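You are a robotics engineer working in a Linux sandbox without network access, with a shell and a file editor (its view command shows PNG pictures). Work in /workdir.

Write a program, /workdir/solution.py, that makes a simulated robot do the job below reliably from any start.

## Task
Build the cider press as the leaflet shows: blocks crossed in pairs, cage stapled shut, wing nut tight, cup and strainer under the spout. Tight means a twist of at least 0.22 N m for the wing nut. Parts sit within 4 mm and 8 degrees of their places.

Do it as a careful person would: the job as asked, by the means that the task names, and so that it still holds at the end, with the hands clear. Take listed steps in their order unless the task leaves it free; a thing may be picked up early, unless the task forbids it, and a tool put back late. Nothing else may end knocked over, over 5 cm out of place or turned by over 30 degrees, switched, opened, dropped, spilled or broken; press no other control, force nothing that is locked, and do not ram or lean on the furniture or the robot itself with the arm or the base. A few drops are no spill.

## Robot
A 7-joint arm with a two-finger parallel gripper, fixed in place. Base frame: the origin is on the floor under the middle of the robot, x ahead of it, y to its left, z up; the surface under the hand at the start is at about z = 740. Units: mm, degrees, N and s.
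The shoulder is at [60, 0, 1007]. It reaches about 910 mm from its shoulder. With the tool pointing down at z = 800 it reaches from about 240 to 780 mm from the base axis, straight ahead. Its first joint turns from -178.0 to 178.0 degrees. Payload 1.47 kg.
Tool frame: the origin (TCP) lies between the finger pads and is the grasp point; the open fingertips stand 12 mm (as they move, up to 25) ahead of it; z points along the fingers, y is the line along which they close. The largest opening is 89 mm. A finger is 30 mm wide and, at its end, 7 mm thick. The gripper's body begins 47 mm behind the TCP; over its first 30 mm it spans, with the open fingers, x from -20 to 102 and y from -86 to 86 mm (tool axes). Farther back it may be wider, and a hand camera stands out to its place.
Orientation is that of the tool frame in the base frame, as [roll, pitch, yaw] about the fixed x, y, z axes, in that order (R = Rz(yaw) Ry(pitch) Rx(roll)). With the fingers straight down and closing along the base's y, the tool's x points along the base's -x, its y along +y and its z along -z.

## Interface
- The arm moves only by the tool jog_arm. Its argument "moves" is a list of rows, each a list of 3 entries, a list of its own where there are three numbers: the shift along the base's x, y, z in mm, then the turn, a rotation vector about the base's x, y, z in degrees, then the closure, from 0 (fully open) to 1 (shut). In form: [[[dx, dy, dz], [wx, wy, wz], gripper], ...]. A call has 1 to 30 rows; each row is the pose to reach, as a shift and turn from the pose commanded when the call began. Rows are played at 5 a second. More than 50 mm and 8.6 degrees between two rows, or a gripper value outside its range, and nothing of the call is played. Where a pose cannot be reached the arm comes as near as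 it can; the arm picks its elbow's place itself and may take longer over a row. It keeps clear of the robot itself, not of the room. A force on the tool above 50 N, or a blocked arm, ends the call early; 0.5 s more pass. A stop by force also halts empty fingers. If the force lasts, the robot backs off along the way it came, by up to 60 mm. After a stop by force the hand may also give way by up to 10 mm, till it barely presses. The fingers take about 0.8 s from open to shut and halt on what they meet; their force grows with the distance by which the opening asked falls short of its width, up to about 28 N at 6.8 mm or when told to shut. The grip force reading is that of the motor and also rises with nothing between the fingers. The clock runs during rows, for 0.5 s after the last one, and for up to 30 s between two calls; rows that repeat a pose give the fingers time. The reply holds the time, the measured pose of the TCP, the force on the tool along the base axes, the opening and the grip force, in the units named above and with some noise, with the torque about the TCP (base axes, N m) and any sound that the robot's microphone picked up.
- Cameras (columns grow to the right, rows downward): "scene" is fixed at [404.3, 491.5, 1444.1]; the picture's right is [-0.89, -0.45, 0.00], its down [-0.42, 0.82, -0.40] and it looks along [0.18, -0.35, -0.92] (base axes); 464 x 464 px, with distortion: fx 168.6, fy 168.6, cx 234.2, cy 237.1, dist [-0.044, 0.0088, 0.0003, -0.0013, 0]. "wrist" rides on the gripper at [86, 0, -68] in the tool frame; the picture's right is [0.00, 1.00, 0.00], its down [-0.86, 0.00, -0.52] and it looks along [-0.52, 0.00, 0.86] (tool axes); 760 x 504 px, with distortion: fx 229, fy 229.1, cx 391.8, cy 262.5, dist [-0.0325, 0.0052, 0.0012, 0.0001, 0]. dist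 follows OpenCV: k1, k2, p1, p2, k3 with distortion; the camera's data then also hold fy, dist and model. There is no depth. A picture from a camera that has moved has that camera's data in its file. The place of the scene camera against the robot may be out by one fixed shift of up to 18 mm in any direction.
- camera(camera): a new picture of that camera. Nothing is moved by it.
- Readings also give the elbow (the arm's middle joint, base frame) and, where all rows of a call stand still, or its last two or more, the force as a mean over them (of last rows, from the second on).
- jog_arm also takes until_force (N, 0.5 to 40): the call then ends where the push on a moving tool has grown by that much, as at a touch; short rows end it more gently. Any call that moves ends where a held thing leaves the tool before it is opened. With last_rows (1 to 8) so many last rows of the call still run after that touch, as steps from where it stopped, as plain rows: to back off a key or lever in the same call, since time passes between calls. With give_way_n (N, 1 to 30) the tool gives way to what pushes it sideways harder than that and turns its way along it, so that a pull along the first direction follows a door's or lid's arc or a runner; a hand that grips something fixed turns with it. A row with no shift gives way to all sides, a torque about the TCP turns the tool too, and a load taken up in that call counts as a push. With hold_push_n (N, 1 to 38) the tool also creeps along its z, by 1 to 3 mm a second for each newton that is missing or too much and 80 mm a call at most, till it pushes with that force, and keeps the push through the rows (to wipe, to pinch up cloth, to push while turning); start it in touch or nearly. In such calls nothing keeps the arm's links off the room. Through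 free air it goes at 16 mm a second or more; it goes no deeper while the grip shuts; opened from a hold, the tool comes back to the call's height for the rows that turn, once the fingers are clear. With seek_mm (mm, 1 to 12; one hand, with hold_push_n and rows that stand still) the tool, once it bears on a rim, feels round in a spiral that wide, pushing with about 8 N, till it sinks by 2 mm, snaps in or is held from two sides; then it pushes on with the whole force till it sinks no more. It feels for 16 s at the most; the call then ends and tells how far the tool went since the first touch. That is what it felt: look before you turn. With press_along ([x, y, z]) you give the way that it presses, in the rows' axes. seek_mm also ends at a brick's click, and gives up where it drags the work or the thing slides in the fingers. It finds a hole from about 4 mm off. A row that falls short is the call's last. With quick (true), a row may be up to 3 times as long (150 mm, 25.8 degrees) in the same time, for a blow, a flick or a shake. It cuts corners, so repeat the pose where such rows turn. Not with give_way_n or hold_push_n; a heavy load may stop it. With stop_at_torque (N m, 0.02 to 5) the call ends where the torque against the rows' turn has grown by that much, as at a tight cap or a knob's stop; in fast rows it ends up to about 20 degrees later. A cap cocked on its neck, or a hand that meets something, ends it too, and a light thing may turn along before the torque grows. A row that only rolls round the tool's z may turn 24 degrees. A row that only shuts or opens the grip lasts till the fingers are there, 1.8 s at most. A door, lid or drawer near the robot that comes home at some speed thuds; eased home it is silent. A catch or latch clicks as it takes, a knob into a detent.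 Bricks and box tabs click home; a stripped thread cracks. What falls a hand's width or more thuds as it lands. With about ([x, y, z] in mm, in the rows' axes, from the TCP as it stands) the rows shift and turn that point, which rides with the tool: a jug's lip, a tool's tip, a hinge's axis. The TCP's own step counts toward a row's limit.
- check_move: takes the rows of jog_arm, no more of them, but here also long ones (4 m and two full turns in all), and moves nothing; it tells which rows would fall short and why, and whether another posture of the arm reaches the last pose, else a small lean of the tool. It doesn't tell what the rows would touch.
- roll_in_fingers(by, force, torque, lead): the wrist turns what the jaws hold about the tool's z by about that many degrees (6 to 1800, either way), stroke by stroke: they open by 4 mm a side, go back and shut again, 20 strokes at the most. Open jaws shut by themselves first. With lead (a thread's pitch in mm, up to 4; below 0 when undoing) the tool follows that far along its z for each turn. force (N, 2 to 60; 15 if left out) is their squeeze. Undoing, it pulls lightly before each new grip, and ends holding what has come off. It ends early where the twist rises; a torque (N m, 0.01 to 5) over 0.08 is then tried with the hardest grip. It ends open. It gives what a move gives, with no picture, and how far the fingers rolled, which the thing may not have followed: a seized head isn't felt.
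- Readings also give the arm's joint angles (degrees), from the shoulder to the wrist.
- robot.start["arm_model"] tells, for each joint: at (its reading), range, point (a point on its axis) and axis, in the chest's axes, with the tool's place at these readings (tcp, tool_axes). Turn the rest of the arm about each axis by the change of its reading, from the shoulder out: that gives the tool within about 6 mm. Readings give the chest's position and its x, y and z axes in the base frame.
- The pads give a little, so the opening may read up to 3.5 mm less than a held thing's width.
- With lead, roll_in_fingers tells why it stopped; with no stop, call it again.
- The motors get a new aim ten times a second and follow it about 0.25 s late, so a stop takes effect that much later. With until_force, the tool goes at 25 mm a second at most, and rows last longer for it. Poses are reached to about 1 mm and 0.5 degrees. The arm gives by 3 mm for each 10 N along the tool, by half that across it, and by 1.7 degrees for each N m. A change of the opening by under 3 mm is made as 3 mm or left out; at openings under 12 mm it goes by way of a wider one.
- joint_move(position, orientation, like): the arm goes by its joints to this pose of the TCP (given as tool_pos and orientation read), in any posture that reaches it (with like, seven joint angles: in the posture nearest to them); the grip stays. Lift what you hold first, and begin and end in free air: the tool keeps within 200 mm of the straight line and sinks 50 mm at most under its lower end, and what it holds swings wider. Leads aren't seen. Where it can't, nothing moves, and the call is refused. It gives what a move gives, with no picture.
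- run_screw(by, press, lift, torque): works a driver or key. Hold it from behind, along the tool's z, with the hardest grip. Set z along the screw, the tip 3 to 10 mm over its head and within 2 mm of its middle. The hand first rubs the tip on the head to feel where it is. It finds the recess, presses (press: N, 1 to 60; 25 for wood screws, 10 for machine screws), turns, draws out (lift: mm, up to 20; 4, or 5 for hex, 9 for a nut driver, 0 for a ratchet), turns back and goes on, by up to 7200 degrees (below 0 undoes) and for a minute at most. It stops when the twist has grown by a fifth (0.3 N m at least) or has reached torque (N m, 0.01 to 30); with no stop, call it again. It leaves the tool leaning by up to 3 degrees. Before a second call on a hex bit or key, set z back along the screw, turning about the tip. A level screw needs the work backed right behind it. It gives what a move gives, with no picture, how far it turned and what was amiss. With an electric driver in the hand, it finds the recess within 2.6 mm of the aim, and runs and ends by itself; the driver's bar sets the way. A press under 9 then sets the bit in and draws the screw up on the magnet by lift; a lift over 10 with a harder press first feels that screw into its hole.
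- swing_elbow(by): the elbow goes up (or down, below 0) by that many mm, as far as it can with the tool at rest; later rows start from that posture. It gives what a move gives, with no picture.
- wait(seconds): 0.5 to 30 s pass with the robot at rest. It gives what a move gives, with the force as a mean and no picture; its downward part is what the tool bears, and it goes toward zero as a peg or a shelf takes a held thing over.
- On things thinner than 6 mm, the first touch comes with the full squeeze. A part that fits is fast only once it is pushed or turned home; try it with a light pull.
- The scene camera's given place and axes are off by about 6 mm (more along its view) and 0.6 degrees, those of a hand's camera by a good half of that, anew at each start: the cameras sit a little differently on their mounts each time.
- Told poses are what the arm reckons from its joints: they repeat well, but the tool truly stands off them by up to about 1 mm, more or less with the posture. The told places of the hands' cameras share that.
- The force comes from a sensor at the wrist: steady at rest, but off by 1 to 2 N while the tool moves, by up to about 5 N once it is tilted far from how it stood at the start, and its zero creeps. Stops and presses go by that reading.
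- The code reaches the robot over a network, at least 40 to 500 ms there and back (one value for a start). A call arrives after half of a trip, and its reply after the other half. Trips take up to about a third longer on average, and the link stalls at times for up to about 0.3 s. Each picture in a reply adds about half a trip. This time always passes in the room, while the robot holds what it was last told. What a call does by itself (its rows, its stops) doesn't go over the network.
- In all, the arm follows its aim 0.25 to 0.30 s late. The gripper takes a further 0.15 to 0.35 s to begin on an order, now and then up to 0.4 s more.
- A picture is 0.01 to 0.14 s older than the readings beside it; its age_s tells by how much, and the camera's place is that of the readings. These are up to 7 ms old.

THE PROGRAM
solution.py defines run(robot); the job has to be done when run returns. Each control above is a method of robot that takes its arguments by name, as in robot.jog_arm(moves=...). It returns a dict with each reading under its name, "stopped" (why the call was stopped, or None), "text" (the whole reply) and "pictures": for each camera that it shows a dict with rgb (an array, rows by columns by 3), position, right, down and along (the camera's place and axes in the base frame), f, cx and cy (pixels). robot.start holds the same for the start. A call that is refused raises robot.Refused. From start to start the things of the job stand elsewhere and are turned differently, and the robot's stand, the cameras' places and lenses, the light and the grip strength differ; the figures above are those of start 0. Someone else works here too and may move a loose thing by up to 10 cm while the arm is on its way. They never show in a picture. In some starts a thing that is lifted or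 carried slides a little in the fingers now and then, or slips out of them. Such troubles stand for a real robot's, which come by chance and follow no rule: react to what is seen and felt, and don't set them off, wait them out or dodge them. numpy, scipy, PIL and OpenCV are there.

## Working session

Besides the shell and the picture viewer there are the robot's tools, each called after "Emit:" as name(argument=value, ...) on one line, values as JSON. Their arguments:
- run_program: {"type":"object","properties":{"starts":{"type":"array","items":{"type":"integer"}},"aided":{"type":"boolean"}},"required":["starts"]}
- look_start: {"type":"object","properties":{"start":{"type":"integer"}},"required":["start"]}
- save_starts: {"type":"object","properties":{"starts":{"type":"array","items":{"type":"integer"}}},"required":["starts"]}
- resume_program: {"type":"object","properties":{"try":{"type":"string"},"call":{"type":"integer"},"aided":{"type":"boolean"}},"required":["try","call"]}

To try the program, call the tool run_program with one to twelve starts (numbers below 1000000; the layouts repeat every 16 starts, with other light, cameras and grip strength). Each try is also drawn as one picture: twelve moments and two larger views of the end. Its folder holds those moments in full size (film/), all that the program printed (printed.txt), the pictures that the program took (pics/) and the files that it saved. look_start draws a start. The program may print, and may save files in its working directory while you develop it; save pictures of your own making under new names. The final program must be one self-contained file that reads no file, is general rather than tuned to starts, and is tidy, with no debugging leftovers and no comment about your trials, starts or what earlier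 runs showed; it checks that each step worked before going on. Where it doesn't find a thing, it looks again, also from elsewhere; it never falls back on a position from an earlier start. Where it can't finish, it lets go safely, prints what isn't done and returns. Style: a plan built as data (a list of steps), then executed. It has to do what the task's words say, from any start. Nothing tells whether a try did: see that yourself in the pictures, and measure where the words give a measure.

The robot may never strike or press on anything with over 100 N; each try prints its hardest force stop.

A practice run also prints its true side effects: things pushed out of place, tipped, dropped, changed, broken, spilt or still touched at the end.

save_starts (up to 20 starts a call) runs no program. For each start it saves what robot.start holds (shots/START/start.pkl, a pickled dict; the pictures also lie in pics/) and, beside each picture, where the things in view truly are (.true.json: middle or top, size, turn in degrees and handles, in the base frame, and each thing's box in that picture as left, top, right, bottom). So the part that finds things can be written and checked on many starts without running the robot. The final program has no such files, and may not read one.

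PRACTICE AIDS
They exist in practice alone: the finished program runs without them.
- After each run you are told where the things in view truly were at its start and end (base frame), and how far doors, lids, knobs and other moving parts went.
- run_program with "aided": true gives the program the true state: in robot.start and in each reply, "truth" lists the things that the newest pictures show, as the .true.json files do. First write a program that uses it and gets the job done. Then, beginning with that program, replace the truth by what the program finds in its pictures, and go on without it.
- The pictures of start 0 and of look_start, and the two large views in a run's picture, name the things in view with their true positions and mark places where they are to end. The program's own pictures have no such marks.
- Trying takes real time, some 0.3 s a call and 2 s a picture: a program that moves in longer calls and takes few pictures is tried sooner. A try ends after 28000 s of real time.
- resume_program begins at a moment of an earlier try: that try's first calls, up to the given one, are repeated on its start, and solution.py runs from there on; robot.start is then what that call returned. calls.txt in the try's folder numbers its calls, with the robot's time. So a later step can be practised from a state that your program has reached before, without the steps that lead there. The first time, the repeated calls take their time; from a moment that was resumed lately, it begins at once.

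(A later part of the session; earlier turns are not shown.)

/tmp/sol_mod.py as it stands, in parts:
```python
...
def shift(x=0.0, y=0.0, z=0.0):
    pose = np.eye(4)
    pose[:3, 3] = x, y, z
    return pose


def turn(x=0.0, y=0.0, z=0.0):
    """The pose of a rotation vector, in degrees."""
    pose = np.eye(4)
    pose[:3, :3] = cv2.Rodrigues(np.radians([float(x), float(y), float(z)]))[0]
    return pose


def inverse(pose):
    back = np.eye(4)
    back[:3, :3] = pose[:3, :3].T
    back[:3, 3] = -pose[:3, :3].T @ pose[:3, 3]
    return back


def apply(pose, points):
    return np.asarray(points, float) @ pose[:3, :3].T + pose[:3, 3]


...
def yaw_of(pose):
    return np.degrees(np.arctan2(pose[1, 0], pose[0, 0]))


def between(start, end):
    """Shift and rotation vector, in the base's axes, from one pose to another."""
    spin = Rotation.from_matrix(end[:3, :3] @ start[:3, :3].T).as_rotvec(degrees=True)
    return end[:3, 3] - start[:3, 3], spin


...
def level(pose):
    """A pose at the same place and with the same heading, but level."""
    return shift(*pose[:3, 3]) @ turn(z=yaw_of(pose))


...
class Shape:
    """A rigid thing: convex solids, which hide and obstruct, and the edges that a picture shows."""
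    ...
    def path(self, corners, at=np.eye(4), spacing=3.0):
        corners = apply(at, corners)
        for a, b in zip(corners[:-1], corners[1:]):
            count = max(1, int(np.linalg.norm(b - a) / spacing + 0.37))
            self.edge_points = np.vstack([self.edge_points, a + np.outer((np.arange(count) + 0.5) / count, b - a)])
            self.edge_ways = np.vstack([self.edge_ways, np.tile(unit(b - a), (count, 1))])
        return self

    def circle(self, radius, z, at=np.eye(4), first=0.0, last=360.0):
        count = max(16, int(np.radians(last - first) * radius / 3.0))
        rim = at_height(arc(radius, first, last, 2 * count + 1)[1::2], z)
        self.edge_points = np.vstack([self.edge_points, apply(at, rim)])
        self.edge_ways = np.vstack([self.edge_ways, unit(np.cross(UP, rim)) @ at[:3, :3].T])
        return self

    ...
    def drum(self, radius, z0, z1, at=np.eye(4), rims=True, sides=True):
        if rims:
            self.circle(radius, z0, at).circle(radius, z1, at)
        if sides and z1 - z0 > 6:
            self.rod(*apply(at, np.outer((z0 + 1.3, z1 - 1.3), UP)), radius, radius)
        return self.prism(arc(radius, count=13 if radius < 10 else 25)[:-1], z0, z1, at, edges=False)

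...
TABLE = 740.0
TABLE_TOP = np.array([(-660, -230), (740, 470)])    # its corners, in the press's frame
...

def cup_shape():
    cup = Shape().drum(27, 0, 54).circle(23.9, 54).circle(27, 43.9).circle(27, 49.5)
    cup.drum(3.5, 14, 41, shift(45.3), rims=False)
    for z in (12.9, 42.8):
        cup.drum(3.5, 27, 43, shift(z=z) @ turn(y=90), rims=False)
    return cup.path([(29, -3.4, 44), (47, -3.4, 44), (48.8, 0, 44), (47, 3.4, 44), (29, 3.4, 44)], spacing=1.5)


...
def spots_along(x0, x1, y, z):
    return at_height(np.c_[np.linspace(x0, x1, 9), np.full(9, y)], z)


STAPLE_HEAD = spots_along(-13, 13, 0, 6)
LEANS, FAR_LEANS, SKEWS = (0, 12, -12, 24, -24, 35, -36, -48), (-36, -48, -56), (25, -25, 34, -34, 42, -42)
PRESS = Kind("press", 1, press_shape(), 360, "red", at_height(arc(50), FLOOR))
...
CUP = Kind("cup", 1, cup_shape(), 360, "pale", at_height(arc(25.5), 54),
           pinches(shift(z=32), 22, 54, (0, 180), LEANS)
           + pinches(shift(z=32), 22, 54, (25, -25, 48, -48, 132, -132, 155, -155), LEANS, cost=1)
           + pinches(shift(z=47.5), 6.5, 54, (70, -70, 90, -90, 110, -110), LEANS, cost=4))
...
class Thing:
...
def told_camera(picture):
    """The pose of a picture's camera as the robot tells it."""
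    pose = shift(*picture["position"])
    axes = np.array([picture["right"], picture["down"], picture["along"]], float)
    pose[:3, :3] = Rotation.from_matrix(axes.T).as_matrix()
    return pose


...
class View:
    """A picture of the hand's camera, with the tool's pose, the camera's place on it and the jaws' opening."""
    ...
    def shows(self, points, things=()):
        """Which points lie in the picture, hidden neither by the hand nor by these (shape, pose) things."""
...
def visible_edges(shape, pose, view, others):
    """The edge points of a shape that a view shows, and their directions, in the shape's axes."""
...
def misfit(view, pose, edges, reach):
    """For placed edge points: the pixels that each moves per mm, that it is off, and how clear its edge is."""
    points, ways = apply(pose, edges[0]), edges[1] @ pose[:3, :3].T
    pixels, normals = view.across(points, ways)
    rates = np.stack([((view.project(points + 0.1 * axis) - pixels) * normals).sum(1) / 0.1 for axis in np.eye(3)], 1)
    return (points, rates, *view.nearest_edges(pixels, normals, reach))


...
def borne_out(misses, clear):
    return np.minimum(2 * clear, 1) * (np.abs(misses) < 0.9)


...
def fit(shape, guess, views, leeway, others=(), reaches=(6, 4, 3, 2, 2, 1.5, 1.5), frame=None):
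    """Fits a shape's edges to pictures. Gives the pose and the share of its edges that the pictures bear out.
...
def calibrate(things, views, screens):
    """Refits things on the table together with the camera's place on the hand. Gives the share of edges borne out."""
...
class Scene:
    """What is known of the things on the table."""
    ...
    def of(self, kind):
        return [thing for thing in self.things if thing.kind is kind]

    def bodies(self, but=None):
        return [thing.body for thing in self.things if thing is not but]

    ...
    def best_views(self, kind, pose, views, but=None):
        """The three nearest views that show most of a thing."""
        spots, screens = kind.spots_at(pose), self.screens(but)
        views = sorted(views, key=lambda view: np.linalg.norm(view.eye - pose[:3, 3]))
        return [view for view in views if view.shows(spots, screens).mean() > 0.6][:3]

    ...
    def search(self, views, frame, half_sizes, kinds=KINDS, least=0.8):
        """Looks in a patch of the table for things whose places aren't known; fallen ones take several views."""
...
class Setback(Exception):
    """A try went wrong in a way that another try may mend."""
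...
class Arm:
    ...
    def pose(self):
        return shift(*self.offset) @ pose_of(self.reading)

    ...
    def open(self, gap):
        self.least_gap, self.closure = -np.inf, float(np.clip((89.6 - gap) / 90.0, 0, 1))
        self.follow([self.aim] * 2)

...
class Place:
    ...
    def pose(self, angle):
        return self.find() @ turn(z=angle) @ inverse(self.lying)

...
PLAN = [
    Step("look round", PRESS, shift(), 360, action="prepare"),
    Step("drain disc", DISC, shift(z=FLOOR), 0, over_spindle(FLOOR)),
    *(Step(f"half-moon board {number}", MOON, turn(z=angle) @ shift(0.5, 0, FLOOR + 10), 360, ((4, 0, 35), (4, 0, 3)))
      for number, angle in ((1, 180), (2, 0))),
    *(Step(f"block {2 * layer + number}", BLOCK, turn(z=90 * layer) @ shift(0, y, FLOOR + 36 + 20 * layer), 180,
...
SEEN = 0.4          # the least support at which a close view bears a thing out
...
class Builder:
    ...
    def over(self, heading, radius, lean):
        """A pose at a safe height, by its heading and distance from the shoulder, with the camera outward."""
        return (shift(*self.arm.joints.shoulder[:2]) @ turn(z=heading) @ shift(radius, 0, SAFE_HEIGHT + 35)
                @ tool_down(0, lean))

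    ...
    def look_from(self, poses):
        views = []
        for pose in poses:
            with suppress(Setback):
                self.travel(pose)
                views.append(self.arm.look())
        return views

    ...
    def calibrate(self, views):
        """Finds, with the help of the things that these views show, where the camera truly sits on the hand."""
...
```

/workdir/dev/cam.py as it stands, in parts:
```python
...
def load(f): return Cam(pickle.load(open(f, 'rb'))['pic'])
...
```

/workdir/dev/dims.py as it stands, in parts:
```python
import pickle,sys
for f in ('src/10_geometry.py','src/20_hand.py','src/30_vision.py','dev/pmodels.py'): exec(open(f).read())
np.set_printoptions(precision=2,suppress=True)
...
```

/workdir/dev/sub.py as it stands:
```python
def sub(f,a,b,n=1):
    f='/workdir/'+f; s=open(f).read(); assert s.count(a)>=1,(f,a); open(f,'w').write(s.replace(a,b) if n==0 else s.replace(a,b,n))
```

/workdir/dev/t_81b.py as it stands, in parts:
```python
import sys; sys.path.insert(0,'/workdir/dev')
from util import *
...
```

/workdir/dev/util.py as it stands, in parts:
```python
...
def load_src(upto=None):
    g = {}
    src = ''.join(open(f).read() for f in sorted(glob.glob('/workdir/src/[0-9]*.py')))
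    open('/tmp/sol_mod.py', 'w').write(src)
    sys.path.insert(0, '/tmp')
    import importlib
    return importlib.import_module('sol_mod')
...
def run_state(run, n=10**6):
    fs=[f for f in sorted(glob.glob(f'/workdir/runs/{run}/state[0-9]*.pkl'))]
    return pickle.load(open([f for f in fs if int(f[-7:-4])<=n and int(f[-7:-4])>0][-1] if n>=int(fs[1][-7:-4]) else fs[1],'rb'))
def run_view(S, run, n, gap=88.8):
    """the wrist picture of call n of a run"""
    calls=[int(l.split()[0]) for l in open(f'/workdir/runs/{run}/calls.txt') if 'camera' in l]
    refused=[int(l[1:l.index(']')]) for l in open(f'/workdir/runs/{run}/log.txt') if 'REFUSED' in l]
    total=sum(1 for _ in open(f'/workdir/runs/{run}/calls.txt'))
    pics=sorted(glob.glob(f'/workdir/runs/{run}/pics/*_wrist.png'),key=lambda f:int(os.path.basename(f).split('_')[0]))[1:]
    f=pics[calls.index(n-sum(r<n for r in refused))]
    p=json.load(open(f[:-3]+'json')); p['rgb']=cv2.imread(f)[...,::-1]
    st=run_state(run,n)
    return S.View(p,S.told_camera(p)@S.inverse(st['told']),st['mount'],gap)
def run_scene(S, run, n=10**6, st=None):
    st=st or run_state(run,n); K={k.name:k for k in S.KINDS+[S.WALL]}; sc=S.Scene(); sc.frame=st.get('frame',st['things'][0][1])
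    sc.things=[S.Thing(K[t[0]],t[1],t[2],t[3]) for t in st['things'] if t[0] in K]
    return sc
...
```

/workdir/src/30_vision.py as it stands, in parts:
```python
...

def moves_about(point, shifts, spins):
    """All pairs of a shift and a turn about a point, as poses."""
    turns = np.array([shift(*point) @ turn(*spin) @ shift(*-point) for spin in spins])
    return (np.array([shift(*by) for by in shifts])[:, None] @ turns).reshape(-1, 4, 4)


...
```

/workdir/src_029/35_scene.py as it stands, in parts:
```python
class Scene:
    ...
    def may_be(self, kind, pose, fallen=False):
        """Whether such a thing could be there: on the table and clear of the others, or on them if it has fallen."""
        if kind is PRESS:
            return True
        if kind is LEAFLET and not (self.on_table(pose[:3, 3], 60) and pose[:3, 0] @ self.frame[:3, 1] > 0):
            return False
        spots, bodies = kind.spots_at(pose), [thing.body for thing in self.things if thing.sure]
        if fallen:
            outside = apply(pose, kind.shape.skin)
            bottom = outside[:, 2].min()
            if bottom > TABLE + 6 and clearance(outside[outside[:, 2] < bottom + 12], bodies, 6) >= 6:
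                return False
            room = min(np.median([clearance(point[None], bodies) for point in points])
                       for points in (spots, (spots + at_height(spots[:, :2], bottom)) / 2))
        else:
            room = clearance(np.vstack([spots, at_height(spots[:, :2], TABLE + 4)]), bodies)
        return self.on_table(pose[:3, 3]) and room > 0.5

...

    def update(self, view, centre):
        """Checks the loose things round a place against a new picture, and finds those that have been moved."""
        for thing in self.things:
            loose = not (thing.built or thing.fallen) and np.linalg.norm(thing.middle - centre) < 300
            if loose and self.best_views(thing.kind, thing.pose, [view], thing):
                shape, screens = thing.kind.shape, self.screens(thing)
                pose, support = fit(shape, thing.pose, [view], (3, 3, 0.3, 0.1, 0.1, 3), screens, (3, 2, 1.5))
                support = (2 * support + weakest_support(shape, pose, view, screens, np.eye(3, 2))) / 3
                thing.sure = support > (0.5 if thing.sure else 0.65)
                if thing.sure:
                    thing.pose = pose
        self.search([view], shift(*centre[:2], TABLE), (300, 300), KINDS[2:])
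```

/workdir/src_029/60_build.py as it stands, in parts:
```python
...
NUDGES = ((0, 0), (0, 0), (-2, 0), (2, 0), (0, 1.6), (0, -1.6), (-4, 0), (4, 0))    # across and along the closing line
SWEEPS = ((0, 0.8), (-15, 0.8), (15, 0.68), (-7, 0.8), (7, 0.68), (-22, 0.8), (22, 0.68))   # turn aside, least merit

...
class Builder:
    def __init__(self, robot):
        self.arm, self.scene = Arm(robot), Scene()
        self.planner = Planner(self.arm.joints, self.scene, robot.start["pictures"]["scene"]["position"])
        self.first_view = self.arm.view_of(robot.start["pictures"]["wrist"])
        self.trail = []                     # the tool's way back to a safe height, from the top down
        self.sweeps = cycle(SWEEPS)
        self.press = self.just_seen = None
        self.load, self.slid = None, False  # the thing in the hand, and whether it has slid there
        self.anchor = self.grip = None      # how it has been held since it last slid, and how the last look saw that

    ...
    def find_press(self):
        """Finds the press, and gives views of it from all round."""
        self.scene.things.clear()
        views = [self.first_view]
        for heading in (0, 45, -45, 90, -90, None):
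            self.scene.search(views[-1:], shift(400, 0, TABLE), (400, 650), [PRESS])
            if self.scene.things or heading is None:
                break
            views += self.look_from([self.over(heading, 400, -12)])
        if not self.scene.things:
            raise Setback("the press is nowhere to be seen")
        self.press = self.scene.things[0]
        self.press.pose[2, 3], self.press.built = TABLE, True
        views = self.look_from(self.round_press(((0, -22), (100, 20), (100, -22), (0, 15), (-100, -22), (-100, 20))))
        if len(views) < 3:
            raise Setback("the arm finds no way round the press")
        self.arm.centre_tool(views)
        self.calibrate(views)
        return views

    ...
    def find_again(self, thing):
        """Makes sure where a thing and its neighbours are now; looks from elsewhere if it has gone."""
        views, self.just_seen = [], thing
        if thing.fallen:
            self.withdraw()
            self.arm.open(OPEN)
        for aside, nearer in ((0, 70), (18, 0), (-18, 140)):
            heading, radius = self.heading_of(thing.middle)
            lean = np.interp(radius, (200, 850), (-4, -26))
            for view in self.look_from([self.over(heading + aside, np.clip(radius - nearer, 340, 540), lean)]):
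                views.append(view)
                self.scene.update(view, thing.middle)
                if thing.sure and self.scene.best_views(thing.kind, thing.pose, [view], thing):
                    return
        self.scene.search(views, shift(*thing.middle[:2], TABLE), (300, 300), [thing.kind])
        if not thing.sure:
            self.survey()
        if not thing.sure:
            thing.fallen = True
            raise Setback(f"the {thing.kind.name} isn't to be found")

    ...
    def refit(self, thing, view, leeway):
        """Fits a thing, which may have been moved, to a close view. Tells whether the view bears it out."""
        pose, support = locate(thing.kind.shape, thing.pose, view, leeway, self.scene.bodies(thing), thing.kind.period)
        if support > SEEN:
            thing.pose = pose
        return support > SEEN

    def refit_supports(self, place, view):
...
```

View /workdir/view/a.png

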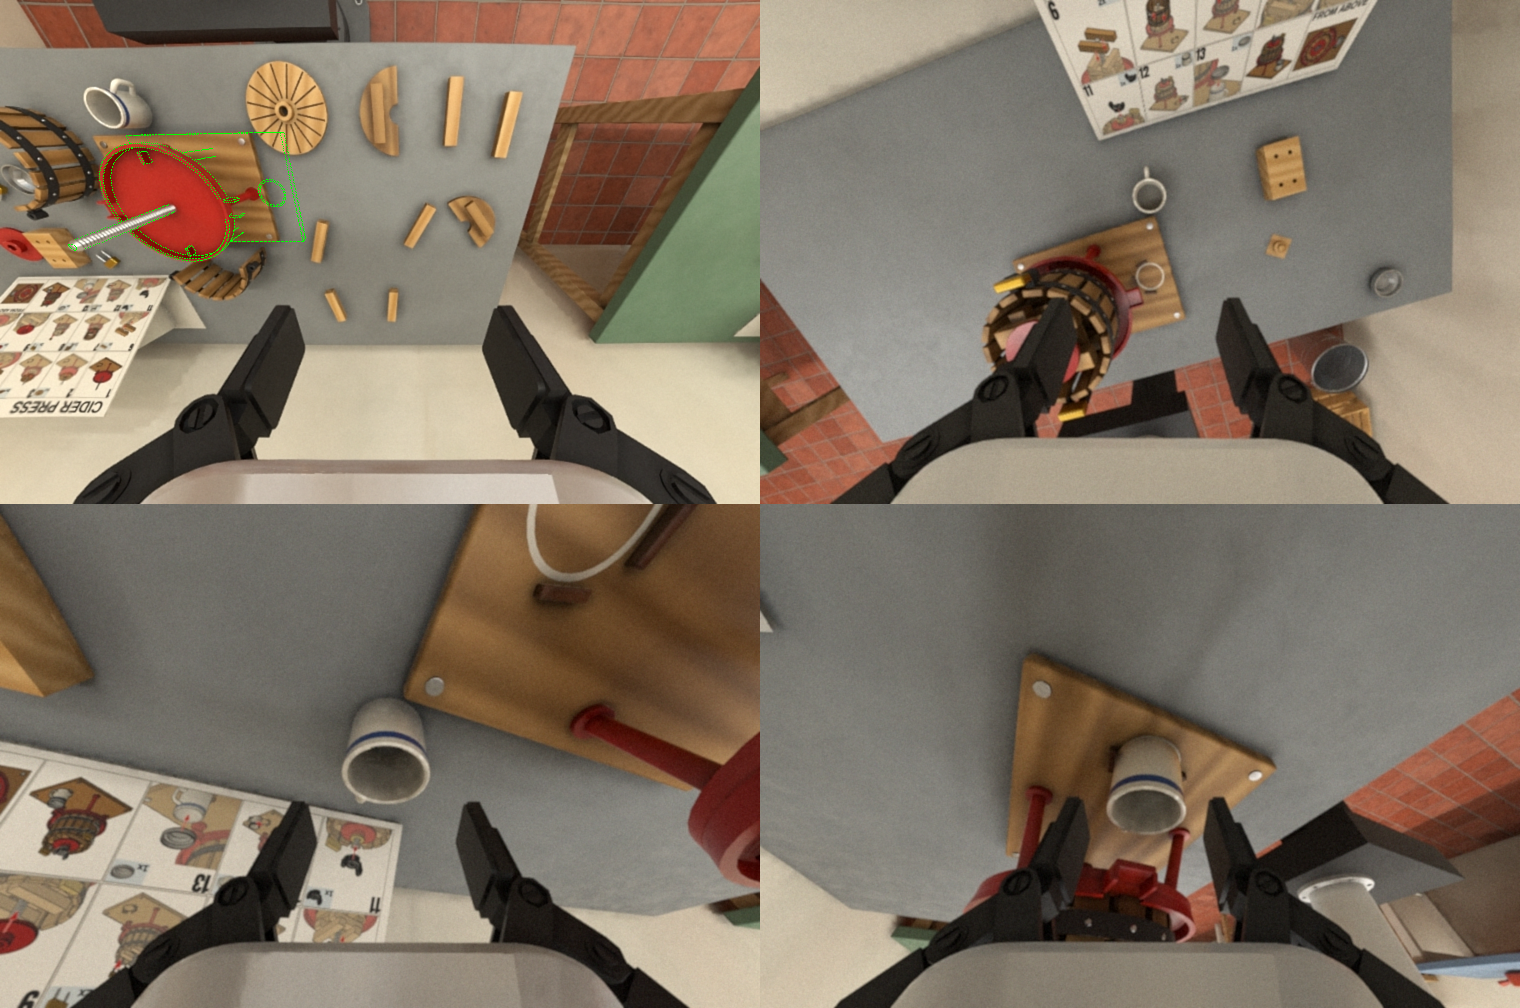

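```bash
cd /workdir; cat > /tmp/e.py <<'E'
import sys; sys.path.insert(0,'/workdir/dev')
from sub import sub
P,V,C,L,T,B=('src/%s.py'%n for n in ('25_parts','30_vision','35_scene','50_plan','55_steps','60_build'))
sub(P,'''def cup_shape():
    cup = Shape().drum(27, 0, 54).circle(23.9, 54).circle(27, 43.9).circle(27, 49.5)
    cup.drum(3.5, 14, 41, shift(45.3), rims=False)
    for z in (12.9, 42.8):
        cup.drum(3.5, 27, 43, shift(z=z) @ turn(y=90), rims=False)
    return cup.path([(29, -3.4, 44), (47, -3.4, 44), (48.8, 0, 44), (47, 3.4, 44), (29, 3.4, 44)], spacing=1.5)
''','''def handle_shape():
    handle = Shape().drum(3.5, 14, 41, shift(45.3), rims=False)
    for z in (12.9, 42.8):
        handle.drum(3.5, 27, 43, shift(z=z) @ turn(y=90), rims=False)
    return handle.path([(29, -3.4, 44), (47, -3.4, 44), (48.8, 0, 44), (47, 3.4, 44), (29, 3.4, 44)], spacing=1.5)


def cup_shape():
    return handle_shape().drum(27, 0, 54).circle(23.9, 54).circle(27, 43.9).circle(27, 49.5)
''')
sub(P,'STAPLE_HEAD = spots_along(-13, 13, 0, 6)\n','STAPLE_HEAD, HANDLE = spots_along(-13, 13, 0, 6), handle_shape()\n')
E
python3 /tmp/e.py; cat > dev/t_cup.py <<'E'
import sys,re; sys.path.insert(0,'/workdir/dev')
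from util import *
S=load_src(); np.set_printoptions(precision=1,suppress=True,linewidth=190)
def ev(pose,view,others,angle):
    t=pose@S.turn(z=angle); e=S.visible_edges(S.HANDLE,t,view,[(S.CUP.shape,t),*others])
    if not len(e[0]): return 0.,0
    return (S.borne_out(*S.misfit(view,t,e,1.5)[2:])-0.5).sum(),len(e[0])
for run in sorted(glob.glob('/workdir/runs/02[279]_start*')):
    run=os.path.basename(run); L=open(f'/workdir/runs/{run}/log.txt').read().split('\n'); num=lambda l:int(l[1:l.index(']')])
    i=[k for k,l in enumerate(L) if 'STEP cup' in l]
    if not i: continue
    seg=L[i[0]:]; j=[k for k,l in enumerate(seg) if 'STEP strainer' in l][0]; seg=seg[:j]
    if any('SETBACK' in l or 'RELAY' in l for l in seg): continue
    sc=run_scene(S,run,num(seg[0])); cup=sc.of(S.CUP)[0]; oth=sc.bodies(cup)
    ns=[num(l) for l in seg if 'take cup' in l][:1]+[num(l) for l in seg if 'locate cup' in l]
    out=[]
    for n,g,p in ((ns[0],70,cup.pose),(ns[1],76,cup.pose),(ns[-1],63,sc.of(S.PRESS)[0].pose@S.PLAN[-2].pose)):
        v=run_view(S,run,n,g); p,s=S.fit(S.CUP.shape,p,[v],(4,4,1,.5,.5,4),oth); t0=time.time()
        A=np.arange(-180,180,3); E=np.array([ev(p,v,oth,a) for a in A]); near=np.abs(A)<=6; far=np.abs(A)>15
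        out.append('%5.1f/%3d far %5.1f @%4d'%(E[near,0].max(),E[60,1],E[far,0].max(),A[far][E[far,0].argmax()]))
    print(run[:3],run[9:],' | '.join(out),'%.1fs'%(time.time()-t0),flush=True)
E
timeout 560 python3 dev/t_cup.py
```

```text
022 53  16.5/ 41 far -13.1 @  21 |  26.1/ 61 far   3.6 @-153 |  26.2/ 62 far  -1.9 @ 150 0.5s
022 54  16.5/ 43 far  -6.9 @-126 |  24.1/ 59 far  -1.4 @-159 |  24.9/ 60 far  -1.7 @-174 0.5s
022 56  14.5/ 43 far  -3.5 @ -24 |  26.0/ 61 far  -4.6 @ 168 |  25.4/ 62 far  -2.2 @-165 0.5s
022 57  21.0/ 42 far  15.1 @-168 |  23.0/ 60 far  -0.5 @-162 |  24.5/ 62 far  -3.1 @-177 0.5s
022 58  24.5/ 63 far   5.1 @  84 |   2.3/ 56 far   2.2 @ 177 |   2.9/ 57 far   2.7 @ 177 0.5s
022 59  23.0/ 48 far -11.4 @ 114 |   3.5/ 64 far  -1.9 @ 171 |   5.9/ 64 far   2.5 @ 135 0.5s
022 60  21.5/ 43 far -11.3 @  18 |  23.0/ 60 far  -4.8 @-156 |  28.1/ 61 far  -0.6 @-168 0.5s
022 61  23.5/ 55 far   0.7 @ -39 |   7.2/ 64 far  -6.5 @-144 |   5.1/ 64 far   2.5 @-126 0.5s
027 56  14.5/ 43 far  -8.7 @ -27 |  23.5/ 61 far  -5.0 @ 168 |  26.5/ 62 far  -1.8 @ 165 0.5s
027 64  16.5/ 43 far  -2.1 @ -21 |  24.0/ 60 far  -6.4 @ 168 |  25.9/ 62 far  -1.5 @ 147 0.5s
027 67   5.5/ 43 far -11.2 @  18 |  24.1/ 62 far  -0.0 @-171 |  22.5/ 61 far  -1.1 @ 159 0.6s
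027 68  24.0/ 48 far   2.7 @ -24 |   9.6/ 64 far  -5.4 @-147 |   6.6/ 64 far   1.9 @-129 0.6s
027 69  15.0/ 46 far -11.0 @ -33 |  22.0/ 60 far   2.9 @-147 |  25.9/ 61 far  -0.5 @ 147 0.5s
027 70  14.5/ 43 far  -5.2 @-126 |  25.6/ 61 far  -0.5 @-171 |  25.5/ 61 far  -1.0 @-168 0.5s
027 72  13.5/ 43 far  -7.2 @ -24 |  23.5/ 61 far  -3.7 @-171 |  26.9/ 61 far  -1.4 @ 153 0.5s
029 73   5.6/ 44 far  21.0 @ 177 | -14.0/ 61 far  -4.5 @ 177 | -17.8/ 63 far   1.0 @-126 0.6s
029 74  23.5/ 63 far   3.1 @  81 |  -0.4/ 57 far   0.8 @ 165 |   1.4/ 57 far   2.3 @ 168 0.5s
029 75  22.0/ 48 far -14.2 @ 117 |   6.9/ 64 far  -0.7 @ 177 |   7.7/ 64 far   3.0 @ 126 0.5s
029 76  21.5/ 43 far -12.0 @ -24 |  18.0/ 59 far  -5.0 @-159 |  24.4/ 61 far  -1.0 @ 171 0.6s
029 77  23.0/ 54 far   1.6 @ -39 |   5.3/ 64 far  -4.4 @-174 |   9.3/ 64 far   2.0 @-117 0.6s
029 79  18.5/ 41 far  12.2 @-111 |  19.5/ 61 far  -6.4 @ 162 |  26.0/ 62 far  -3.7 @-168 0.6s
029 80  15.5/ 43 far  -5.2 @ -30 |  25.9/ 61 far  -4.8 @ 141 |  25.6/ 62 far  -1.5 @-171 0.6s
029 83  14.5/ 43 far  -7.1 @  18 |  25.8/ 60 far  -1.3 @-159 |  24.6/ 61 far  -0.6 @-177 0.6s
029 84  24.0/ 48 far   0.4 @ -24 |   9.8/ 64 far  -3.8 @-168 |   7.5/ 64 far   1.5 @-123 0.6s
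```

```bash
cd /workdir; cat > dev/t_pressfit.py <<'E'
import sys,re; sys.path.insert(0,'/workdir/dev')
from util import *
S=load_src(); np.set_printoptions(precision=1,suppress=True,linewidth=190)
def views_of(run,k0,k1):
    told=run_state(run,0)['told']; out=[]
    for f in sorted(glob.glob(f'/workdir/runs/{run}/pics/*_wrist.png'),key=lambda f:int(os.path.basename(f).split('_')[0]))[k0:k1]:
        p=json.load(open(f[:-3]+'json')); p['rgb']=cv2.imread(f)[...,::-1]; out.append(S.View(p,S.told_camera(p)@S.inverse(told),told,88.8))
    return out
runs=sorted(glob.glob('/workdir/runs/02[279]_start*'))
for run in runs[int(sys.argv[1])::2]:
    run=os.path.basename(run); sc=S.Scene(); sc.search(views_of(run,0,1),S.shift(400,0,740),(400,650),[S.PRESS])
    if not sc.things: print(run,'not in first view'); continue
    p=sc.things[0].pose; p[2,3]=740; r=[]
    for a in (0,180,120):
        t=S.Thing(S.PRESS,S.level(p@S.turn(z=a))); r.append(S.calibrate([t],views_of(run,1,7),lambda t:[]))
    print(run,round(S.yaw_of(p)),' '.join('%.2f'%x for x in r),flush=True)
E
export OMP_NUM_THREADS=1 OPENBLAS_NUM_THREADS=1; (timeout 570 python3 dev/t_pressfit.py 0 > /tmp/o1.txt 2>&1 & sleep 2; timeout 570 python3 dev/t_pressfit.py 1 > /tmp/o2.txt 2>&1; wait); cat /tmp/o1.txt /tmp/o2.txt | sort | sed 's/_start/ /' | paste - - -
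```

```text
022 47 -90 0.79 0.63 0.51	022 53 -90 0.79 0.60 0.52	022 54 -90 0.77 0.60 0.50
022 55 -89 0.80 0.64 0.52	022 56 -90 0.78 0.60 0.51	022 57 -90 0.76 0.60 0.49
022 58 -90 0.79 0.43 0.35	022 59 -89 0.79 0.61 0.52	022 60 -46 0.79 0.62 0.52
022 61 -90 0.78 0.62 0.53	022 62 -90 0.82 0.64 0.53	022 63 -91 0.74 0.60 0.48
027 47 -90 0.79 0.63 0.51	027 56 -90 0.78 0.59 0.51	027 63 -91 0.74 0.60 0.47
027 64 -90 0.79 0.61 0.50	027 65 -90 0.78 0.60 0.51	027 66 -90 0.78 0.62 0.51
027 67 -90 0.81 0.63 0.51	027 68 -90 0.80 0.61 0.51	027 69 -90 0.79 0.62 0.53
027 70 -90 0.81 0.63 0.52	027 71 -90 0.76 0.59 0.48	027 72 -90 0.81 0.61 0.52
029 73 not in first view	029 74 -90 0.73 0.58 0.48	029 75 -89 0.78 0.59 0.51
029 76 -45 0.74 0.60 0.51	029 77 -90 0.77 0.63 0.39	029 78 -89 0.81 0.63 0.52
029 79 -90 0.78 0.62 0.50	029 80 -90 0.71 0.56 0.47	029 81 90 0.61 0.79 0.51
029 82 -90 0.79 0.63 0.50	029 83 -90 0.74 0.58 0.49	029 84 -90 0.80 0.61 0.50
```

```bash
cd /workdir; cat > /tmp/e.py <<'E'
import sys; sys.path.insert(0,'/workdir/dev')
from sub import sub
P,V,C,L,T,B=('src/%s.py'%n for n in ('25_parts','30_vision','35_scene','50_plan','55_steps','60_build'))
sub(V,'''def moves_about(''','''def by_its_handle(cup, view, others):
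    """A cup's pose, turned about its axis if a view clearly speaks for its handle being elsewhere."""
    def evidence(angle):
        turned = cup @ turn(z=angle)
        edges = visible_edges(HANDLE, turned, view, [(CUP.shape, turned), *others])
        return (borne_out(*misfit(view, turned, edges, 1.5)[2:]) - 0.5).sum() if len(edges[0]) else 0.0

    best = max(range(-180, 180, 3), key=evidence)
    return cup @ turn(z=best) if evidence(best) > max(map(evidence, range(-6, 7, 3))) + 6 else cup


def moves_about(''')
sub(C,'''        if kind is PRESS:
            return True
''','''        if kind is PRESS:       # the table that it implies has to lie before the robot
            return inverse(pose)[1, 3] < TABLE_TOP[0, 1]
''')
sub(C,'''    def update(self, view, centre):''','''    def check_heading(self, thing, view):
        """Makes sure which way the cup faces; its handle is too small a part of it for a fit to tell."""
        if thing.kind is CUP:
            thing.pose = by_its_handle(thing.pose, view, self.bodies(thing))

    def update(self, view, centre):''')
sub(B,'''                if thing.sure and self.scene.best_views(thing.kind, thing.pose, [view], thing):
                    return
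''','''                if thing.sure and self.scene.best_views(thing.kind, thing.pose, [view], thing):
                    return self.scene.check_heading(thing, view)
''')
sub(B,'''        if support > SEEN:
            thing.pose = pose
''','''        if support > SEEN:
            thing.pose = pose
            self.scene.check_heading(thing, view)
''')
sub(B,'''        thing.pose = pose
        return support > SEEN and''','''        thing.pose = pose
        self.scene.check_heading(thing, view)
        return support > SEEN and''')
sub(B,'''        self.scene.things.clear()
        views = [self.first_view]
        for heading in (0, 45, -45, 90, -90, None):
            self.scene.search(views[-1:], shift(400, 0, TABLE), (400, 650), [PRESS])
            if self.scene.things or heading is None:
                break
            views += self.look_from([self.over(heading, 400, -12)])
        if not self.scene.things:
            raise Setback("the press is nowhere to be seen")
''','''        heading = next(self.outlooks)
        views = [self.first_view] if heading is None else self.look_from([self.over(heading, 400, -12)])
        self.scene.things.clear()
        self.scene.search(views, shift(400, 0, TABLE), (400, 650), [PRESS])
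        if not self.scene.things:
            raise Setback("the press isn't to be seen from here")
''')
sub(B,'''"""Finds the press, and gives views of it from all round."""''','''"""Looks for the press, each time from elsewhere, and gives views of it from all round."""''')
sub(B,'''        self.sweeps = cycle(SWEEPS)
''','''        self.outlooks, self.sweeps = cycle(OUTLOOKS), cycle(SWEEPS)
''')
sub(B,'''SWEEPS = (''','''OUTLOOKS = (None, 0, 45, -45, 90, -90)      # headings at which to look for the press; first from where the arm is
SWEEPS = (''')
E
python3 /tmp/e.py; cat dev/t_58.py; awk '/STEP pressure plate/,/STEP cup/' runs/029_start75/log.txt | grep -vE "held|route|skim" | cut -c1-150 | awk 'NR<=14 || /wring|STEP|stop_at/' | head -50
```

```text
import sys; sys.path.insert(0,'/workdir/dev')
from util import *
S=load_src(); np.set_printoptions(precision=1,suppress=True,linewidth=190)
run='022_start58'; ims=[]
for n in (259,275,279,296,300,399,404,470,475,492,497,520,542,550,580,606,616,630,642,652):
    for m in (n,n+1,n-1,n+2,n-2,n+3):
        try: v=run_view(S,run,m,50); break
        except ValueError: pass
    sc=run_scene(S,run,max(m,262)); bl=[t for t in sc.of(S.BLOCK) if t.built and t.pose[2,3]>915]; out=[]
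    for t in bl:
        p,s=S.fit(t.kind.shape,t.pose,[v],(3,3,0.5,0.3,0.3,3),[o.body for o in sc.things if o is not t and o.built]); d,r=S.between(t.pose,p); out.append('%s %.1f s%.2f'%(d[:2],r[2],s))
    print(m,out)
[497] STEP pressure plate t=995 real=1974
[499]  take pressure plate [ 581.3 -269.7  739.7] -90 lean 0 -> 0 skew 0 w 31.4 cost 0.0 
[503]    jog_arm {'until_force': 10} [ 579.8 -269.8  816.3] F [0.2 0.2 0.1] gap 53.2 
[504]    locate pressure plate [-0.2  0.5 -0.4] [ 0.1  0.  -0. ] sup 0.90
[505]    jog_arm {'until_force': 8} [ 580.3 -269.3  772.3] F [0.2 0.2 0.1] gap 53.2 
[507]   gap 30.4 of 31.4
[510]    jog_arm {'until_force': 10} [ 460.2  -10.3 1034. ] F [ 0.1  0.4 -2.9] gap 30.4 
[513]    jog_arm {'until_force': 8} [460.3  -9.9 972.5] F [ 0.   0.2 -0.3] gap 29.6 
[513]   lowered, short by [-0.7 -0.3 -1. ] [-0.   0.2  0.2] offset [0.9 0.4 0.3]
[516]    locate pressure plate [ 0.  -0.7  0.2] [0.1 0.  0. ] sup 0.76
[517]   placed off [ 0.6 -0.6  0.2] [ 0.1  0.  -0.2]
[517] STEP washer t=1030 real=2044
[519]  take washer [ 351.5 -478.9  748.1] -90 lean 0 -> 0 skew 0 w 35.2 cost 0.0 
[523]    jog_arm {'until_force': 10} [ 350.2 -478.9  814.7] F [0.2 0.1 0.2] gap 57.2 
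[539] STEP wing nut t=1066 real=2110
[561] STEP wing nut tight t=1104 real=2182
[569]    jog_arm {'stop_at_torque': 0.15} [460.  -10.1 999. ] F [0.2 0.3 0.4] gap 30.0 
[575]    jog_arm {'stop_at_torque': 0.15} [460.2  -9.  998.7] F [-1.   3.4  0.4] gap 30.0 
[581]    jog_arm {'stop_at_torque': 0.15} [460.1 -10.7 997.3] F [ 1.3 -2.4  0.3] gap 30.0 
[587]    jog_arm {'stop_at_torque': 0.15} [460.3  -9.6 996.5] F [-0.5  2.7  0.1] gap 30.0 
[593]    jog_arm {'stop_at_torque': 0.15} [460.2 -10.  995.2] F [-0.8  2.3  0.6] gap 30.0 
[599]    jog_arm {'stop_at_torque': 0.15} [460.1  -9.7 994.6] F [-0.4  3.1  0.1] gap 30.0 
[605]    jog_arm {'stop_at_torque': 0.15} [460.1 -10.1 993.8] F [1.1 0.3 0.2] gap 30.0 
[611]    jog_arm {'stop_at_torque': 0.15} [460.1  -9.7 993.8] F [-0.9  2.4  0. ] gap 30.0 
[617]    jog_arm {'stop_at_torque': 0.15} [460.1 -10.  992.2] F [-1.6  2.9  0.2] gap 30.0 
[623]    jog_arm {'stop_at_torque': 0.15} [460.1 -10.2 991.8] F [-2.1 -0.5  0.2] gap 30.0 
[629]    jog_arm {'stop_at_torque': 0.15} [459.9 -10.4 991.1] F [-3.2 -0.1  0.3] gap 30.0 
[635]    jog_arm {'stop_at_torque': 0.15} [460.1  -9.9 989.9] F [-1.1  2.5  0.1] gap 30.0 
[641]    jog_arm {'stop_at_torque': 0.15} [460.2  -9.9 988.9] F [0.1 0.8 0.4] gap 29.6 stopped in row 3: the torque grew by the amount asked; the comm
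[653]   wring True idle 0.01 twist 0.45
[655] STEP cup t=1266 real=2483
```

```bash
cd /workdir; cat > dev/t_75.py <<'E'
import sys; sys.path.insert(0,'/workdir/dev')
from util import *
S=load_src(); np.set_printoptions(precision=1,suppress=True,linewidth=190)
run=sys.argv[1]; L=open(f'/workdir/runs/{run}/log.txt').read().split('\n'); num=lambda l:int(l[1:l.index(']')])
n0=[num(l) for l in L if 'STEP cage half 1' in l][0]; steps=[(num(l),l.split('STEP ')[1].split(' t=')[0]) for l in L if 'STEP' in l]
calls=[int(l.split()[0]) for l in open(f'/workdir/runs/{run}/calls.txt') if 'camera' in l]
sc0=run_scene(S,run,n0); poses=[t.pose for t in sc0.of(S.BLOCK) if t.pose[2,3]>915]; top=S.apply(sc0.things[0].pose,(0,0,190))
ims=[]
for m in range(n0-2,1000):
    try: v=run_view(S,run,m,50)
    except (ValueError,IndexError): continue
    if np.linalg.norm(v.eye-top)>270 or not v.shows(top[None]+[[28,0,0],[-28,0,0]]).any(): continue
    sc=run_scene(S,run,m+12); bl=[t for t in sc.of(S.BLOCK) if t.built and t.pose[2,3]>915]; out=[]
    for t,p0 in zip(bl,poses):
        p,s=S.fit(t.kind.shape,p0,[v],(3,3,0.5,0.3,0.3,3),[o.body for o in sc.things if o is not t and o.built]); d,r=S.between(p0,p); out.append('%s %.1f s%.2f'%(d[:2],r[2],s))
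    print(m,[s for n,s in steps if n<m][-1],out)
E
python3 dev/t_75.py 029_start75 | tail -32; sed -n '/^\[641\]/,/^\[655\]/p' runs/029_start75/log.txt | cut -c1-120 | head
```

```text
277 cage half 2 ['[-0.2  0.5] 0.1 s0.82', '[-0.3  1.2] -0.2 s0.89']
279 cage half 2 ['[-0.1  0.9] 0.1 s0.82', '[-0.1  1.5] -0.1 s0.92']
284 cage half 2 ['[-0.2  0.4] 0.4 s0.53', '[-0.1  0.4] 0.1 s0.91']
446 staple 1 ['[-1. -0.] 0.5 s0.29', '[0.6 0. ] 0.4 s0.38']
448 staple 1 ['[-0.4 -0.8] 0.6 s0.75', '[ 2.9 -0.1] -0.7 s0.30']
453 staple 1 ['[-0.7  0. ] 0.1 s1.00', '[-0.9  0. ] -0.0 s0.84']
489 staple 2 ['[ 0.4 -0.2] 0.2 s1.00', '[0.5 0.1] 0.1 s0.88']
491 staple 2 ['[ 0.5 -0.3] 0.2 s1.00', '[ 0.6 -0.1] 0.1 s0.84']
496 staple 2 ['[ 0.7 -0.3] 0.1 s1.00', '[ 0.7 -0.1] -0.0 s0.90']
509 pressure plate ['[-1.4 -0.1] 2.6 s0.64', '[0.1 0. ] -0.1 s0.58']
511 pressure plate ['[-1.2 -0.3] 2.0 s0.59', '[0.4 0.1] -1.0 s0.64']
516 pressure plate ['[-0.2  1.4] -3.4 s0.93', '[-0.9  1.2] -2.0 s0.45']
531 washer ['[-0.3  1.3] -3.1 s0.66', '[ 0.3 -3.1] -3.9 s0.72']
533 washer ['[-0.5  1.2] -3.0 s0.58', '[-0.4  1.2] -2.2 s0.51']
538 washer ['[-0.2  1.2] -3.5 s0.87', '[-0.4  1.1] -2.3 s0.61']
553 wing nut ['[-0.3  1.5] -3.2 s0.85', '[ 0.7 -2.9] -4.1 s0.86']
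555 wing nut ['[0.3 1.3] -2.4 s0.59', '[ 0.6 -3.2] -4.0 s0.91']
560 wing nut ['[0.7 1. ] -2.1 s0.57', '[ 0.7 -3.3] -4.0 s0.90']
565 wing nut tight ['[0.3 1.1] -3.3 s0.86', '[1.  0.5] -3.9 s0.65']
571 wing nut tight ['[-0.5  1.4] -2.8 s0.71', '[-1.1 -3. ] -2.0 s0.70']
577 wing nut tight ['[-0.7  1.4] -2.9 s0.69', '[-0.9 -2.9] -2.3 s0.78']
583 wing nut tight ['[-0.6  1.5] -2.6 s0.71', '[-0.6 -2.9] -2.4 s0.73']
589 wing nut tight ['[-0.7  1.1] -2.8 s0.74', '[-0.8 -3.2] -2.7 s0.70']
595 wing nut tight ['[-0.6  1.1] -2.9 s0.70', '[-1.  -3.1] -2.0 s0.84']
601 wing nut tight ['[-0.6  1.2] -2.9 s0.75', '[-0.3 -3. ] -3.1 s0.84']
607 wing nut tight ['[-0.4  1.2] -3.0 s0.67', '[-0.2 -3. ] -3.1 s0.84']
613 wing nut tight ['[-0.3  1.1] -3.2 s0.77', '[-0.3 -3.2] -3.0 s0.73']
619 wing nut tight ['[-1.   1.2] -2.5 s0.68', '[-0.5 -3. ] -2.9 s0.76']
625 wing nut tight ['[-0.5  1.2] -3.1 s0.77', '[-0.8 -2.9] -2.1 s0.84']
631 wing nut tight ['[-0.7  1.3] -2.8 s0.72', '[-0.3 -3. ] -3.0 s0.78']
637 wing nut tight ['[-0.7  1.1] -2.8 s0.73', '[-0.6 -2.7] -2.8 s0.50']
670 cup ['[0. 0.] 0.0 s0.00', '[-0.7 -0.7] 0.0 s0.69']
[641]    jog_arm {'stop_at_torque': 0.15} [460.2  -9.9 988.9] F [0.1 0.8 0.4] gap 29.6 stopped in row 3: the torque grew
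[653]   wring True idle 0.01 twist 0.45
[655] STEP cup t=1266 real=2483
```

```bash
cd /workdir; for r in runs/02[279]_start*; do awk -v r=${r#runs/} '/STEP pressure plate/{p=1} /STEP washer/{if(p)print r, g, l, s, f; p=0} p&&/  gap .* of/{g=$3} p&&/until_force.: 8/{l=$NF; f=$(NF-2)} p&&/lowered/{s=$0; sub(/.*short by \[/,"",s); sub(/\].*/,"",s); n=split(s,a," "); s=a[n]}' $r/log.txt; done | sed 's/_start/ /' | paste - - -
```

```text
022 53 29.7 29.7 -0.9 -1.2]	022 54 31.6 31.6 -0.4 -3.2]	022 55 31.6 31.6 -1.2 -0.6]
022 56 31.6 31.6 -0.9 -2.9]	022 57 31.5 31.5 -0.8 -2.8]	022 58 30.4 29.6 -1.4 -1.2]
022 59 29.5 29.5 -0.5 0.1]	022 60 31.7 31.7 -0.4 -2.2]	022 61 31.3 31.3 -1.3 -2.4]
022 62 31.5 31.5 -1. -0.8]	027 56 31.6 31.6 -0.8 -0.7]	027 64 29.6 29.6 -3.5 3.2]
027 65 31.6 31.6 -1.1 1.5]	027 66 32.0 32.0 -0.1 -1.5]	027 67 29.5 29.5 -1.1 0.9]
027 68 31.6 31.6 -1. -1.7]	027 69 29.6 29.6 -0.5 -1.6]	027 70 31.7 31.7 -0.5 -2.7]
027 71 31.5 31.5 -1.1 1.4]	027 72 31.6 31.6 -1.2 -0.8]	029 73 29.6 29.6 -0.7 0.2]
029 74 29.6 29.6 -0.6 -0.6]	029 75 30.4 29.6 -1. -0.3]	029 76 31.6 31.6 -0.8 -0.2]
029 77 31.2 31.2 -0.8 ]	029 78 31.5 31.5 -0.7 -1.9]	029 79 29.5 29.5 -0.5 -2.5]
029 80 29.6 29.6 -1. ]	029 82 32.0 32.0 -0.7 -0.7]	029 83 29.6 29.6 -0.8 1.5]
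029 84 31.5 31.5 -0.9 0.3]		
```

```bash
cd /workdir && ls && wc -l src/*.py && cat dev/build.sh && grep -n "drop" src/*.py | head -40
```

```text
__pycache__
dev
pics
runs
shots
solution.py
src
src_009
src_014
src_016
src_018
src_019
src_021
src_022
src_027
src_029
start0
view
     8 src/00_head.py
   222 src/10_geometry.py
    89 src/20_hand.py
   294 src/25_parts.py
   360 src/30_vision.py
   133 src/35_scene.py
   215 src/40_arm.py
   399 src/50_plan.py
    39 src/55_steps.py
   523 src/60_build.py
  2282 total
#!/bin/bash
# usage: dev/build.sh [extra files appended]
cd /workdir; cat src/[0-9]*.py "$@" > solution.py; python3 -m py_compile solution.py && wc -l solution.py
src/10_geometry.py:5:from itertools import cycle, dropwhile, islice, product
src/25_parts.py:127:    def drop(self):
src/50_plan.py:17:    drop: how far above the place it is let go; slack: how far short of that a touch may stop it.
src/50_plan.py:23:    drop: float = 0.0
src/50_plan.py:29:    def on_table(cls, spot, period, lying, drop):
src/50_plan.py:30:        return cls([], lambda: spot, period, drop=drop, slack=np.inf, lying=inverse(lying))
src/50_plan.py:39:        return tuple(offset + self.drop * UP for offset in self.offsets()) if self.supports else ()
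src/50_plan.py:43:        contact = moved(self.pose(angle) @ grip.pose, self.drop * UP)
src/50_plan.py:318:        return [Place.on_table(spot, 0, (stance.then or stance).pose, stance.drop) for spot in self.free_spots(thing)]
src/50_plan.py:346:                place = Place.on_table(spot @ turn(z=angle), stance.period, stance.pose, stance.drop)
src/50_plan.py:358:        for (lying, drop), spot in product(((thing.kind.stances[0].pose, 0), (hanging, fall)), self.free_spots(thing)):
src/50_plan.py:359:            place = Place.on_table(spot, 0, lying, drop)
src/60_build.py:318:        thing.pose, thing.way_out = moved(self.arm.pose @ inverse(grip.pose), -place.drop * UP), place.way_out()
src/60_build.py:322:        if place.drop and not place.supports:
src/60_build.py:422:                           ((0, 0, LEG - 2),), drop=14, lying=LYING, most_lean=58) for x in (24, -24)]
src/60_build.py:521:    left = list(dropwhile(builder.do, PLAN))
```

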